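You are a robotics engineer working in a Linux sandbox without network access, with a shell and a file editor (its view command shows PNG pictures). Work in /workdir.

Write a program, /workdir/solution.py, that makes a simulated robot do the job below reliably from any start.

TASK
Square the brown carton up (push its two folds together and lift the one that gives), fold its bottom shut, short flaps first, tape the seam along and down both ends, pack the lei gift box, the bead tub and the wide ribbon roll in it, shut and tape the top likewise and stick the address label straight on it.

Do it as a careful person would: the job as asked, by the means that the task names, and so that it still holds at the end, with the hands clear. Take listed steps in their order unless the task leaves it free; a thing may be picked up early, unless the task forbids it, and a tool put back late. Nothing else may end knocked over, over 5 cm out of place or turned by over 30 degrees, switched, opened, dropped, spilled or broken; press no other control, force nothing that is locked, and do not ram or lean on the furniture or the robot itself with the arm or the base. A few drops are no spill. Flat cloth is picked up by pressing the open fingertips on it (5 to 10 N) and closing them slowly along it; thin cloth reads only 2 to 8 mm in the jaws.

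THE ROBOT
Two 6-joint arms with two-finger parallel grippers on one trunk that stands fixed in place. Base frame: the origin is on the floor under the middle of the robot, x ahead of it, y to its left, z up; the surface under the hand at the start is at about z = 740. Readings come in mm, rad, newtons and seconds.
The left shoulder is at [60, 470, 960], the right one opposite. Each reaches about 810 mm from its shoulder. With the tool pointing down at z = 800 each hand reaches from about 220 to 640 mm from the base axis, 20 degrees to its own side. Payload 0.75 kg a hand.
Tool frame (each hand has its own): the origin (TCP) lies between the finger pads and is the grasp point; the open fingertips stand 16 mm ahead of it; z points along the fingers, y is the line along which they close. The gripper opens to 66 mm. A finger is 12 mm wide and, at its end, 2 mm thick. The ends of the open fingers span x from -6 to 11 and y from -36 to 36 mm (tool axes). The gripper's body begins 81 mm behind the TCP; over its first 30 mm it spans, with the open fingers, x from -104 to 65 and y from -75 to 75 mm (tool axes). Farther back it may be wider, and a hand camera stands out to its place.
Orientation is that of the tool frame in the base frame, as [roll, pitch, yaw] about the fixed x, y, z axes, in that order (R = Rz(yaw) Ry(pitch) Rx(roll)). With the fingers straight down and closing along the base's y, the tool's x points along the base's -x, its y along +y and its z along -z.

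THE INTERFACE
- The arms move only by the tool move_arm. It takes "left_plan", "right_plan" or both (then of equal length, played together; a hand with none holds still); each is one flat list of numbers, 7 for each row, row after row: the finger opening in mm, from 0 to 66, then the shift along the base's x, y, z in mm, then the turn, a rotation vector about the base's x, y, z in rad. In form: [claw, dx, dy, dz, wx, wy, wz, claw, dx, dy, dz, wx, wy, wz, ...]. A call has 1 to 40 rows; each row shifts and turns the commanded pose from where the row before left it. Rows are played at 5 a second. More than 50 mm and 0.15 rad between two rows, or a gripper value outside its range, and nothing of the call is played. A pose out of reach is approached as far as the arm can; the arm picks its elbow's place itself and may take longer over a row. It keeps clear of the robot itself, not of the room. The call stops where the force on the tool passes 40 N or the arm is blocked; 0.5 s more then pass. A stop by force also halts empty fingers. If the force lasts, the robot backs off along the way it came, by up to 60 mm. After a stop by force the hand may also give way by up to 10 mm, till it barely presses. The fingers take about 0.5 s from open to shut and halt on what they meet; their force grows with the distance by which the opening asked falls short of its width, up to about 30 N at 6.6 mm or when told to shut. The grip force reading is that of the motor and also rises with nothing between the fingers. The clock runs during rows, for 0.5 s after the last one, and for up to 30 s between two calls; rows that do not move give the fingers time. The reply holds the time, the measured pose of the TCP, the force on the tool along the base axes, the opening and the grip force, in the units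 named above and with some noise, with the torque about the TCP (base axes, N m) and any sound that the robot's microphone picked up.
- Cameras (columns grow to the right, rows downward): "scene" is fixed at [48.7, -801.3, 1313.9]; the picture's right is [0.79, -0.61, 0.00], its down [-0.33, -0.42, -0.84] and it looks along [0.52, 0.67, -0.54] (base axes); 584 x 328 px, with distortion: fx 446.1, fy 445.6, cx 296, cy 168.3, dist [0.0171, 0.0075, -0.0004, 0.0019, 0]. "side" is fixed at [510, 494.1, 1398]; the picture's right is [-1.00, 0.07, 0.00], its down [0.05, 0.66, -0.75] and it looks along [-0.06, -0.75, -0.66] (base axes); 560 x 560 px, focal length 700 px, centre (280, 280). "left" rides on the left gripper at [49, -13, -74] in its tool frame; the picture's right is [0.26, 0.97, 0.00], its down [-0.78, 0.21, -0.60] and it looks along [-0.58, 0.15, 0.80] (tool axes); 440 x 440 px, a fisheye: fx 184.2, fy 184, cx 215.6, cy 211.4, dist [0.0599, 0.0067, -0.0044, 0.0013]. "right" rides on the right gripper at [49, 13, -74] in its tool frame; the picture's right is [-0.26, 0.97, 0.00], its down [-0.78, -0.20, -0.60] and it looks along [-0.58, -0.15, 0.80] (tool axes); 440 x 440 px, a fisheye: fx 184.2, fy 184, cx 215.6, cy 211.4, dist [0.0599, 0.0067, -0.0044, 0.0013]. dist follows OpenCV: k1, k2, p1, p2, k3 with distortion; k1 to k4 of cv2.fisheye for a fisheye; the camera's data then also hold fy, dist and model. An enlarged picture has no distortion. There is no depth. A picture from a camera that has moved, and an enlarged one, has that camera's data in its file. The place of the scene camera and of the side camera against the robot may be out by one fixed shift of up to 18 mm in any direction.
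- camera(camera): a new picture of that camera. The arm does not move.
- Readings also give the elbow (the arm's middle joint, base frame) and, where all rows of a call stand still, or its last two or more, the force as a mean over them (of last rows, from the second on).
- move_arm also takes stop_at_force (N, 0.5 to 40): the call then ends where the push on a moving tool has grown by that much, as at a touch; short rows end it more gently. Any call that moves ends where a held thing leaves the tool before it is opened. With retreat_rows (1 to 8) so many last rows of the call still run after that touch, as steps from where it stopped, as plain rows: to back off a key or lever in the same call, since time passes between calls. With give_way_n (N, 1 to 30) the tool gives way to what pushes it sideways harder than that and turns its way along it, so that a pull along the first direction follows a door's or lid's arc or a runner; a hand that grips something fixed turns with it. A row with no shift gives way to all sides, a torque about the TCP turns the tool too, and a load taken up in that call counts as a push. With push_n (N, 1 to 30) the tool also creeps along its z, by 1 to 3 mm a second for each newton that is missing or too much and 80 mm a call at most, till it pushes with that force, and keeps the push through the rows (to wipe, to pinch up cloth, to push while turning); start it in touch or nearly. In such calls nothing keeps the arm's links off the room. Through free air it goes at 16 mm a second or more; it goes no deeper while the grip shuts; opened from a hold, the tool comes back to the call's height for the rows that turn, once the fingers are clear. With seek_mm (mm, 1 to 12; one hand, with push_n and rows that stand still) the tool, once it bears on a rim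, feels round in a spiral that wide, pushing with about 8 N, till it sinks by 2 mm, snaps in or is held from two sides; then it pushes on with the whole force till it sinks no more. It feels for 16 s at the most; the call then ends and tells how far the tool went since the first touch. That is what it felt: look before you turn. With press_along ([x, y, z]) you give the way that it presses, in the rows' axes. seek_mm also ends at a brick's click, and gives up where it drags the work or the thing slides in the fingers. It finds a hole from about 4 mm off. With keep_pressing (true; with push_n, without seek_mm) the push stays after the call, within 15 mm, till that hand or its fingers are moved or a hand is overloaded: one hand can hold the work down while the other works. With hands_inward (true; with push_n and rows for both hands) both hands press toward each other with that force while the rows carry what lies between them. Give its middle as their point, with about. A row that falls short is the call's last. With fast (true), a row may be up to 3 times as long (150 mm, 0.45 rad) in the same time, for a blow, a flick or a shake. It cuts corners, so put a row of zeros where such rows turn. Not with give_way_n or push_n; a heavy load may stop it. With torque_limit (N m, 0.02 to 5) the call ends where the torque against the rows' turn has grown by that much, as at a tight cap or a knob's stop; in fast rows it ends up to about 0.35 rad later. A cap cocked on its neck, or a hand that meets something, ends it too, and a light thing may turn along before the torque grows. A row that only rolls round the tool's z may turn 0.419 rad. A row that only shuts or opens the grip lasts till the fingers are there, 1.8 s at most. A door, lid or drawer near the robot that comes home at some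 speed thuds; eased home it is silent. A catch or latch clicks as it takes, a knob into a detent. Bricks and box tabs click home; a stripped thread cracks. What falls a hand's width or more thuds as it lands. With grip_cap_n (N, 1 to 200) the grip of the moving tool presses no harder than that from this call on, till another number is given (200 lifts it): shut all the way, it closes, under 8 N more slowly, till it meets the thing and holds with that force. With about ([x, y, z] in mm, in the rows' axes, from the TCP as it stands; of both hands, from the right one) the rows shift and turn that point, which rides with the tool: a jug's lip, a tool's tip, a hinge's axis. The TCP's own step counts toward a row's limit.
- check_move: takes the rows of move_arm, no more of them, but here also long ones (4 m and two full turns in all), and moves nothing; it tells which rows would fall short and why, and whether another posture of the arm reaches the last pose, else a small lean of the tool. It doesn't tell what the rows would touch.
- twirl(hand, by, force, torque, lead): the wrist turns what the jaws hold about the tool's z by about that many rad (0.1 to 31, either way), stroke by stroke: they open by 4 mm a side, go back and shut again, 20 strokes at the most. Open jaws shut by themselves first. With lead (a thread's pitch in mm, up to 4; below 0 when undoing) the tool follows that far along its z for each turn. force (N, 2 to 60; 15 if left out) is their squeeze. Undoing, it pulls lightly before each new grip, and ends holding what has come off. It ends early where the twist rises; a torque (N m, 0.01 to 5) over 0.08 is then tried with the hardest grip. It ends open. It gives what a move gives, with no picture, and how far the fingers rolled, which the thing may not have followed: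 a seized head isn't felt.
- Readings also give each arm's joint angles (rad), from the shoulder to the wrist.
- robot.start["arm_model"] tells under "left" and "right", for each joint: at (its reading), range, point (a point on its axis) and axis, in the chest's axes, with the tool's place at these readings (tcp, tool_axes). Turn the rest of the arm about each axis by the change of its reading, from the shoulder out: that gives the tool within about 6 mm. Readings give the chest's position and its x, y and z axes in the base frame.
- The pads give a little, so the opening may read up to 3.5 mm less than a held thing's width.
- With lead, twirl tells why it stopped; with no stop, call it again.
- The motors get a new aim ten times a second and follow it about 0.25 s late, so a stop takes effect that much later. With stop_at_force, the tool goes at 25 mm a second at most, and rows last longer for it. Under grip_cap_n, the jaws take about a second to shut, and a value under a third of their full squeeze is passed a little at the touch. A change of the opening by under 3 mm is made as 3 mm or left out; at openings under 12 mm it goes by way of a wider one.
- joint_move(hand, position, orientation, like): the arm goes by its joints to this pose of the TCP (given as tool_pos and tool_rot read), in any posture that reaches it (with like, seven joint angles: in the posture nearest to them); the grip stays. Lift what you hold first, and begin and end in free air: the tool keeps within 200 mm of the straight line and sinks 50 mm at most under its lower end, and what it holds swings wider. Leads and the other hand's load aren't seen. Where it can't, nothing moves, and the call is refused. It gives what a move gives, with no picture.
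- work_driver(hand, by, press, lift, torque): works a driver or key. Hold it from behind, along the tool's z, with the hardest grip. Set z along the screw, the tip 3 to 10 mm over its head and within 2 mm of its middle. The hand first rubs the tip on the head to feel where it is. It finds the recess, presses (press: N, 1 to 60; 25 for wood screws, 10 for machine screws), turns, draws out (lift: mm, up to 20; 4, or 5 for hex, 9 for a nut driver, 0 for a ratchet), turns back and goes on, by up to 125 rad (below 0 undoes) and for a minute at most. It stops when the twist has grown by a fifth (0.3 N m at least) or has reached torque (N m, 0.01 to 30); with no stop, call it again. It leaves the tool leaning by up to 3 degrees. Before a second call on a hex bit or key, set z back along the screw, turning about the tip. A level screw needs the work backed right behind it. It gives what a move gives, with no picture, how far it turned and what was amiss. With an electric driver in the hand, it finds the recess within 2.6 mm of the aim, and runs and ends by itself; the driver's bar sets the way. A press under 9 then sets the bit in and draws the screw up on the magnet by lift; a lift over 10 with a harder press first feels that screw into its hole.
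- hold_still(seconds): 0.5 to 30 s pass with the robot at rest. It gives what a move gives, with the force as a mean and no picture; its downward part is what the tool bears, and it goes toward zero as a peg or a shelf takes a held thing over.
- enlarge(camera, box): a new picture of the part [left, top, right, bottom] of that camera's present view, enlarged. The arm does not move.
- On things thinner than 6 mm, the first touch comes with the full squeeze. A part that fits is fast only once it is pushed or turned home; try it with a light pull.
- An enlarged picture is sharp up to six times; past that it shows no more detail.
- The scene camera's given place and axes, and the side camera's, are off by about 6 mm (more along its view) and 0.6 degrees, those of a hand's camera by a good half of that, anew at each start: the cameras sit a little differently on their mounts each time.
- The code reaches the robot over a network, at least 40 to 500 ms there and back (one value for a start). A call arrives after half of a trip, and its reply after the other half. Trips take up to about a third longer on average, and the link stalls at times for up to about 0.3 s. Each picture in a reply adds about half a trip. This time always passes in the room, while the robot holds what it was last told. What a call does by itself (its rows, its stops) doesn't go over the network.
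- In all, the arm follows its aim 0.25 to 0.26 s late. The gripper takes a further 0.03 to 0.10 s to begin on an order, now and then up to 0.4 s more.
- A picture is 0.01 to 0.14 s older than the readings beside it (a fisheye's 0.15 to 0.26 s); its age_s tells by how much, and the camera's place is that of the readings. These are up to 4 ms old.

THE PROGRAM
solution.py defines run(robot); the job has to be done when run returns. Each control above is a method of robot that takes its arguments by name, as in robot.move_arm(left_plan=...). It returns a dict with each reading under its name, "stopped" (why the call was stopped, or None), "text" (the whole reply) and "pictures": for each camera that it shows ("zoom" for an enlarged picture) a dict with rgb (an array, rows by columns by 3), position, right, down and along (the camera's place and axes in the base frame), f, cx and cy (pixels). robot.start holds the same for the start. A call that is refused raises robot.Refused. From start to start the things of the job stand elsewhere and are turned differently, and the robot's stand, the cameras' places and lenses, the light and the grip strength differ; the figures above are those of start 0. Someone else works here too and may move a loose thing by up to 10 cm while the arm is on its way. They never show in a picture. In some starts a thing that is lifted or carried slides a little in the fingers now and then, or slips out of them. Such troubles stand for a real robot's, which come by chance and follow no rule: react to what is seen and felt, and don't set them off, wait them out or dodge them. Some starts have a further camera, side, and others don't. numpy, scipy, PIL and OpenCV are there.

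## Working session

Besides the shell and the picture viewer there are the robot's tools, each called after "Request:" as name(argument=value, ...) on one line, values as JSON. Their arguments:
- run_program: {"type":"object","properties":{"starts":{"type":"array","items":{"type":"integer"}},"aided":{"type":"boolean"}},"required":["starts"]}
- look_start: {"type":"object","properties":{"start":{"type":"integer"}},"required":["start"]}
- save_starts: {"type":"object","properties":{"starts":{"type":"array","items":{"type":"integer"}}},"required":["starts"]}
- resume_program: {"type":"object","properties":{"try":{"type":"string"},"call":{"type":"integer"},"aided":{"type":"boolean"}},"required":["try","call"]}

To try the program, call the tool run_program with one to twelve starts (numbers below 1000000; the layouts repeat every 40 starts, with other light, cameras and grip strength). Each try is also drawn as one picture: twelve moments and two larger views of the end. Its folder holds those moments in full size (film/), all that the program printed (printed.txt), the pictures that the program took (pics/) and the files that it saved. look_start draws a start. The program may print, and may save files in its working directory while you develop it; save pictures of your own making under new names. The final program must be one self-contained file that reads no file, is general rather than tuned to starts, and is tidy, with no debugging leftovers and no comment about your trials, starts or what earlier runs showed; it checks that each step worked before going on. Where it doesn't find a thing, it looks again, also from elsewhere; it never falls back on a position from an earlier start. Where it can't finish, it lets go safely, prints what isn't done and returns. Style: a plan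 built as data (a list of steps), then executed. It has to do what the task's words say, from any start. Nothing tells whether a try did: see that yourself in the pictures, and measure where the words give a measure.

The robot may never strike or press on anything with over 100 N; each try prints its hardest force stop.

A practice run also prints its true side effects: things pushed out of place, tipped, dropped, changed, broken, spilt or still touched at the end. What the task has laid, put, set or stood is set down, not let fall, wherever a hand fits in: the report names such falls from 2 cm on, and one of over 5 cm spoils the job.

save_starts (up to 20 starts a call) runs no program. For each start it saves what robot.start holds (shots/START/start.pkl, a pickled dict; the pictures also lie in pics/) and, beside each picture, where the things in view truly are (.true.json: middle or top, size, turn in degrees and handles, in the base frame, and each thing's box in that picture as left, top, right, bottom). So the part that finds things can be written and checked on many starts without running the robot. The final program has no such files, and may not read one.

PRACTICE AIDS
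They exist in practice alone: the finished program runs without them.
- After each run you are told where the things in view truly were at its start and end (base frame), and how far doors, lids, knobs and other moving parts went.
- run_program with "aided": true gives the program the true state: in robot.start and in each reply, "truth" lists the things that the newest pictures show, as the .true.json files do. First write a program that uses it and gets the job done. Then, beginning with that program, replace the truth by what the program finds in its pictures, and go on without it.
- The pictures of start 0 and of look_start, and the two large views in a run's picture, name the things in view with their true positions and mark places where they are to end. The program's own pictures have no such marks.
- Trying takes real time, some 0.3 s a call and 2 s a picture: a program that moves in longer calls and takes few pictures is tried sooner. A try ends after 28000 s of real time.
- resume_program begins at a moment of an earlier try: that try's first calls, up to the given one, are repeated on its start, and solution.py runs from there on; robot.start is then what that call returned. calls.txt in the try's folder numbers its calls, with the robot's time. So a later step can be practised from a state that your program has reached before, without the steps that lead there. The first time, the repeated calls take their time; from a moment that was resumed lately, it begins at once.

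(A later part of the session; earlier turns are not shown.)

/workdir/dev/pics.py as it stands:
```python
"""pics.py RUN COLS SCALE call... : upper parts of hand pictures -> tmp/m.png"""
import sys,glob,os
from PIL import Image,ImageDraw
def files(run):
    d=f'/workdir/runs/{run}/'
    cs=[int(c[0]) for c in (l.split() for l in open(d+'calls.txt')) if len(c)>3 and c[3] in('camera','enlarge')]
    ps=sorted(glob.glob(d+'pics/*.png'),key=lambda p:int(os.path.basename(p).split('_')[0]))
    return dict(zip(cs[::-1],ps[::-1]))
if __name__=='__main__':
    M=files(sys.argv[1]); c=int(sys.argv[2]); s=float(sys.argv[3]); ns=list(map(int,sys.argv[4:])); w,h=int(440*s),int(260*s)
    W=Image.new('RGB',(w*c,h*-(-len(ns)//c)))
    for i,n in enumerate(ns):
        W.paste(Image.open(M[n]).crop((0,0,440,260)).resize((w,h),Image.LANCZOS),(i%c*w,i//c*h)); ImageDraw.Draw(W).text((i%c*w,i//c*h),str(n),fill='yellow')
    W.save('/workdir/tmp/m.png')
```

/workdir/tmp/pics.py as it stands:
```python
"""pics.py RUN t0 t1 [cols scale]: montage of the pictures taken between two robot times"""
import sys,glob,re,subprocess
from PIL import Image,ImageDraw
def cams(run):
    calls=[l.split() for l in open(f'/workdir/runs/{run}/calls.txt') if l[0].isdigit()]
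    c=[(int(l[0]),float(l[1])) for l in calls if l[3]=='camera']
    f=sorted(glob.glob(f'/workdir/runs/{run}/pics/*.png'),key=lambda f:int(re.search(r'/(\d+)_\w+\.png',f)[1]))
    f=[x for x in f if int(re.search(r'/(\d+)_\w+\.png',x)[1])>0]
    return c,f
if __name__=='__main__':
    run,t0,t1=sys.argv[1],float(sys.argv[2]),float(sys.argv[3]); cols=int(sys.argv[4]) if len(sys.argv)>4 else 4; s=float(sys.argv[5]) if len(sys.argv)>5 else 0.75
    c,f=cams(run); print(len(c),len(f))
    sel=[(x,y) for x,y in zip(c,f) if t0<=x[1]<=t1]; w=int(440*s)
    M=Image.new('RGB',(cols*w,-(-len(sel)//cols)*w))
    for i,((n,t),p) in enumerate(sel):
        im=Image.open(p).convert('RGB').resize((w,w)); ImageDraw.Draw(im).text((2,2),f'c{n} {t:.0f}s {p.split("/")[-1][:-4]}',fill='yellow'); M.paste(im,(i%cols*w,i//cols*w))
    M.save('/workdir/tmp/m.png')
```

```bash
cd /workdir && cmp solution.py tmp/sol_129.py && echo same && (python3 tmp/t62.py 130 113 114 115 116; python3 tmp/t62.py 130 117 118 119 120; python3 tmp/t62.py 130 121 122 123 124); ls -la tmp/v_113.png tmp/v_117.png tmp/v_121.png
```

```text
same
113 [844, 1008, 2018] end 2134.0
114 [834, 994, 1738, 1896] end 2015.8
115 [764, 1000, 1845] end 1954.6
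116 [735, 865, 1685] end 1789.5
117 [735, 870, 1685] end 1788.9
118 [762, 903, 1784, 1923] end 2063.0
119 [706, 836, 1493, 1624] end 1733.1
120 [720, 858, 1645] end 1759.0
121 [702, 837, 1522, 1661] end 1764.2
122 [749, 890, 1712, 1844] end 1947.2
123 [897, 1058, 2024] end 2141.9
124 [792, 940, 1824] end 1936.8
-rw-r--r-- 1 agent agent 2348271 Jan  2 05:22 tmp/v_113.png
-rw-r--r-- 1 agent agent 2408469 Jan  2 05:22 tmp/v_117.png
-rw-r--r-- 1 agent agent 2421649 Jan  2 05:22 tmp/v_121.png
```

View /workdir/tmp/v_113.png

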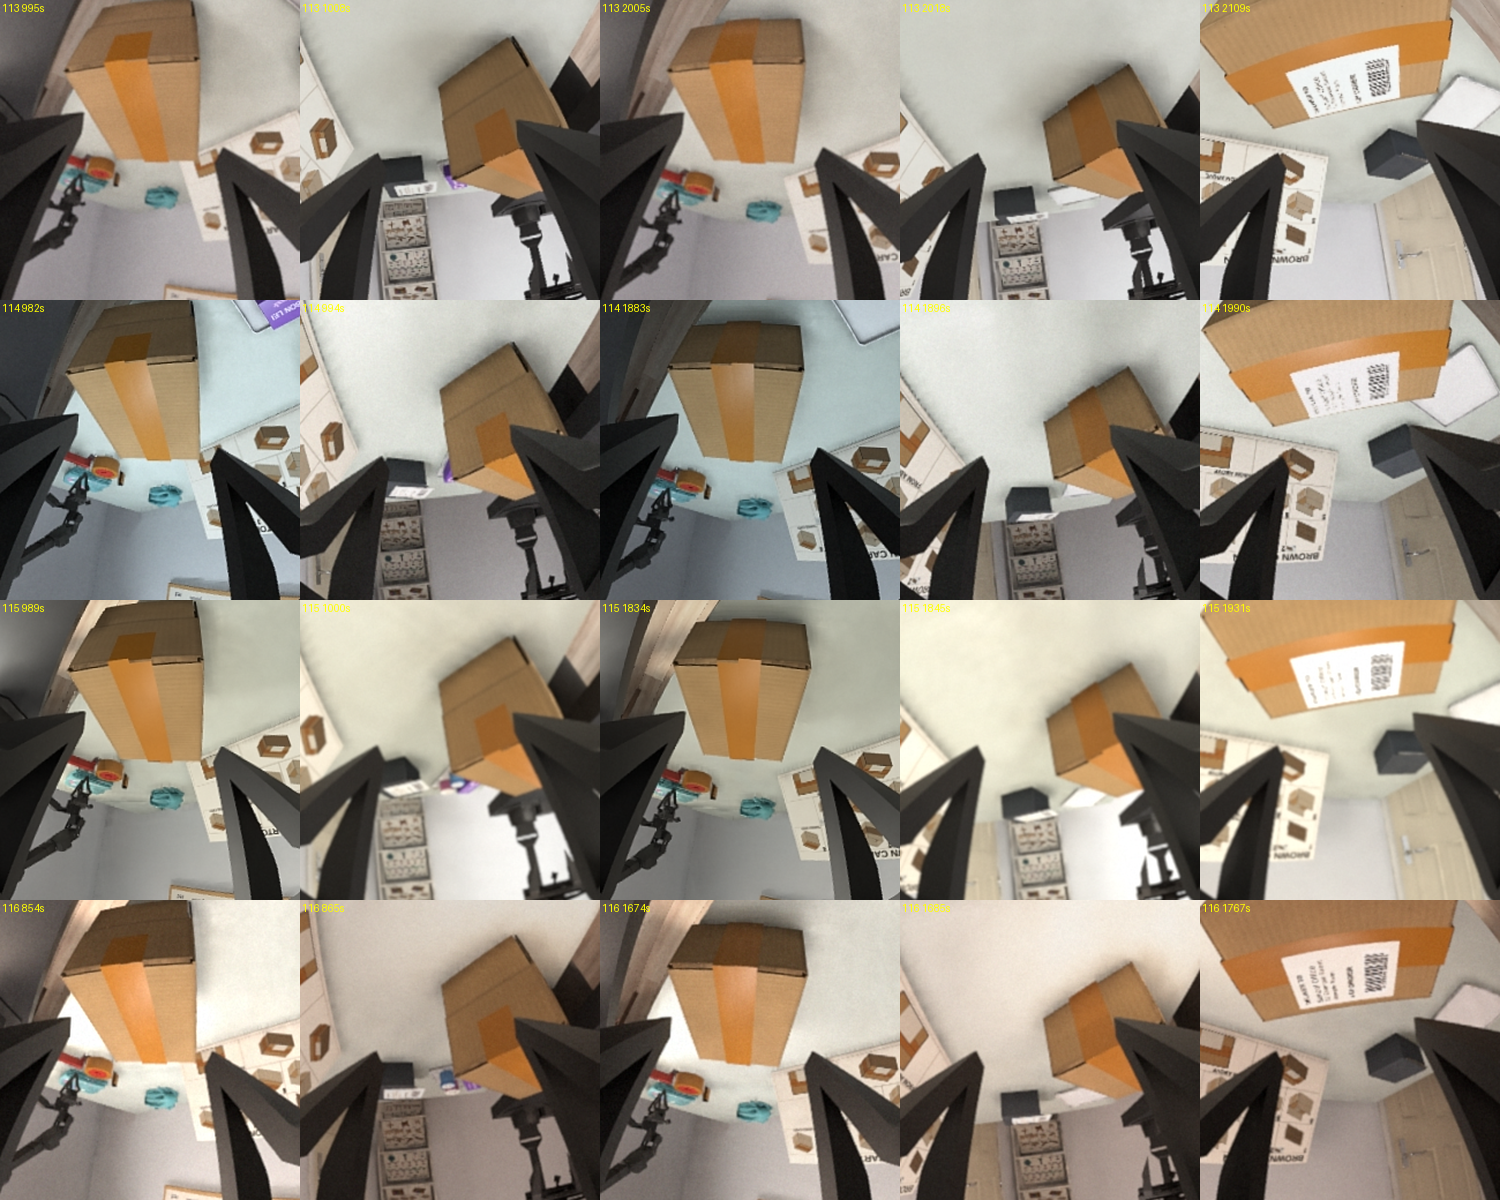

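View /workdir/tmp/v_117.png

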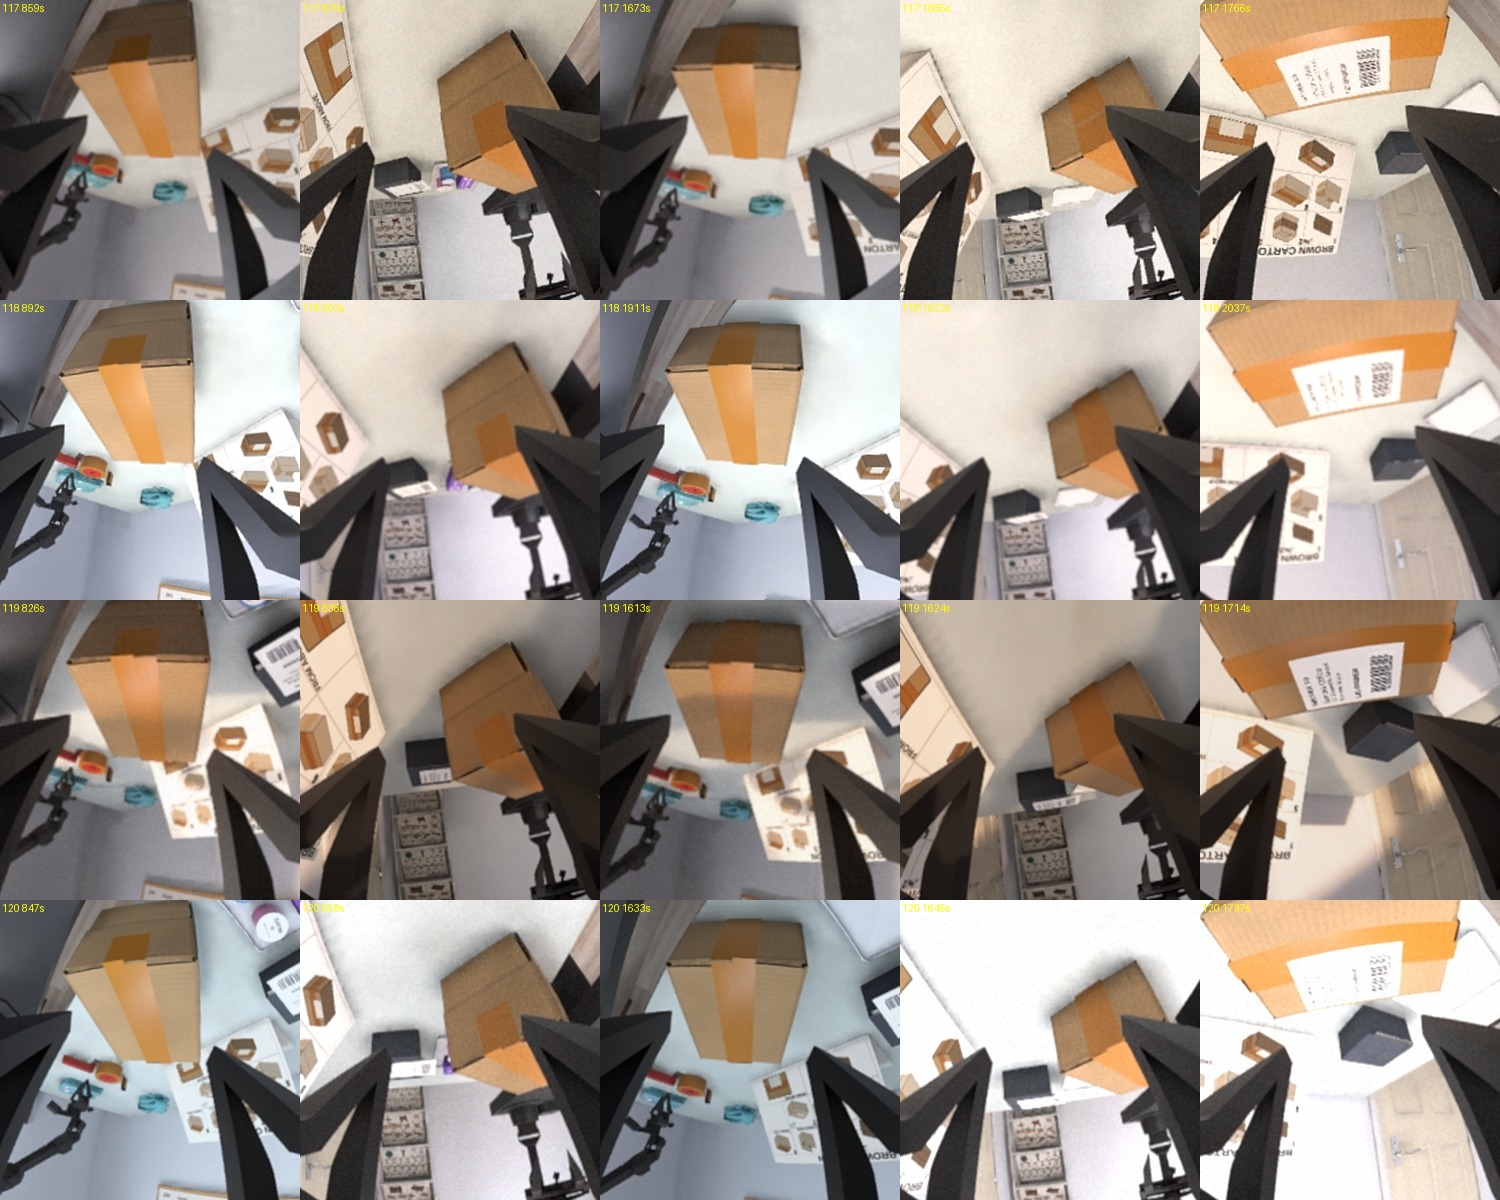

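View /workdir/tmp/v_121.png

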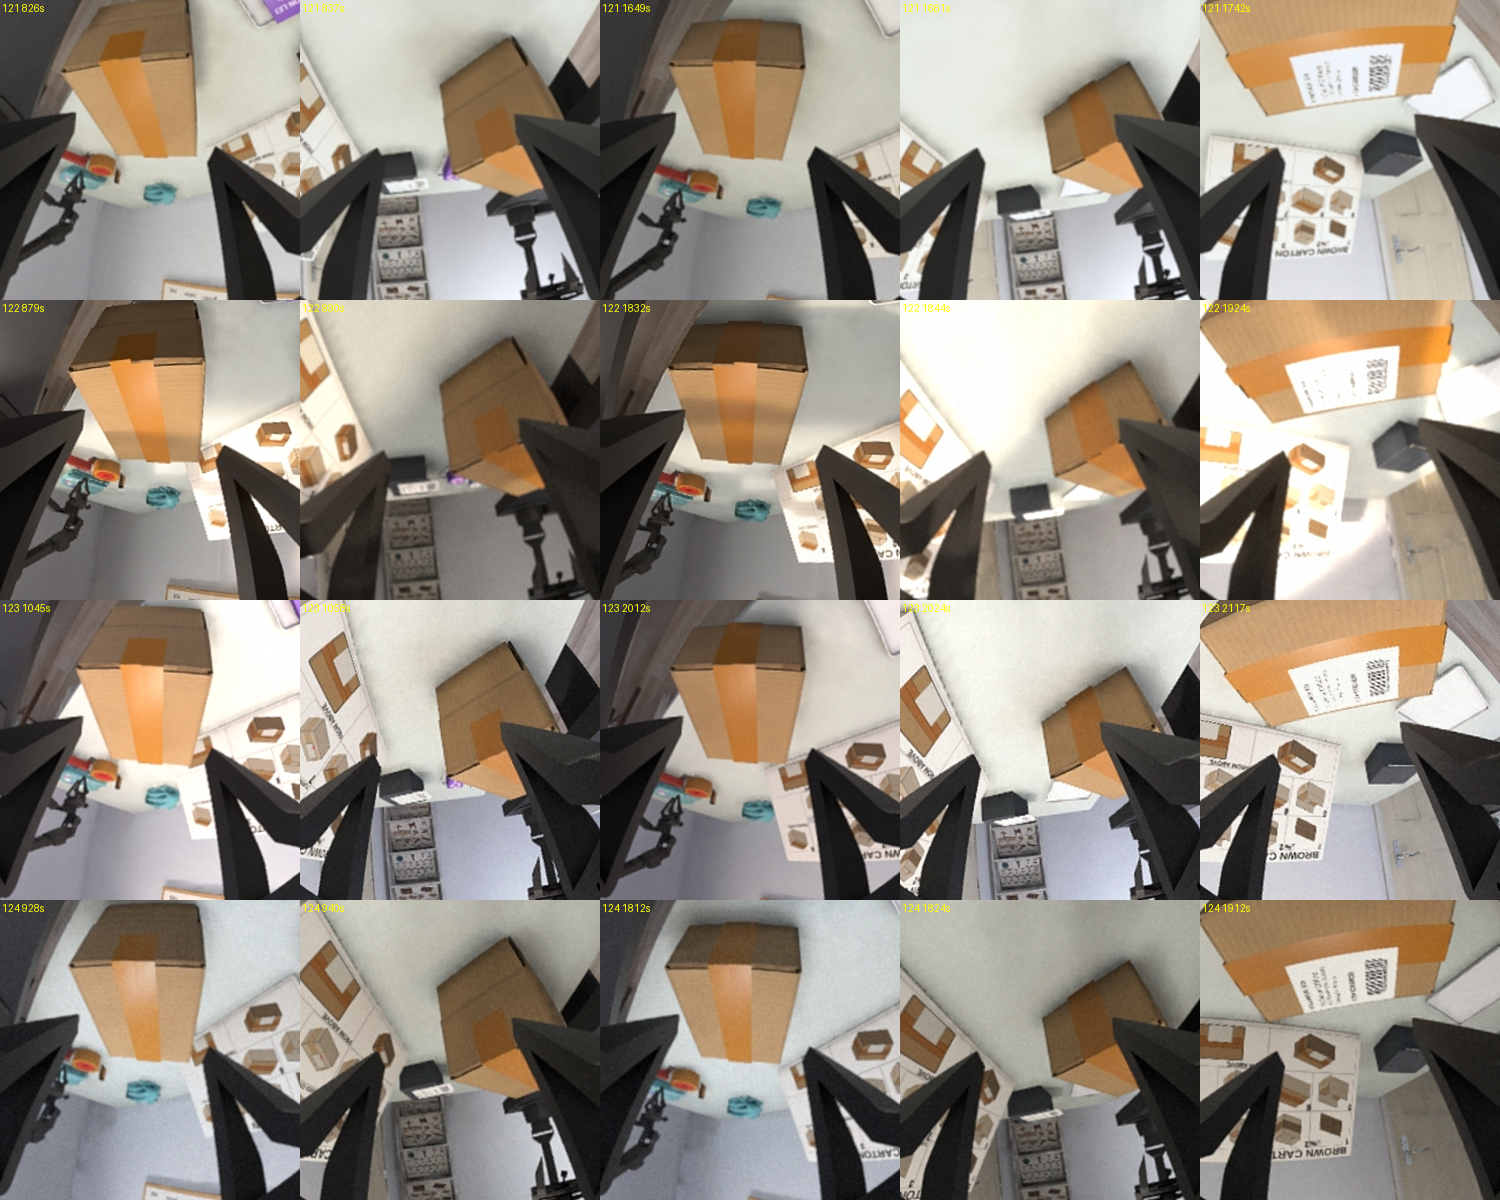

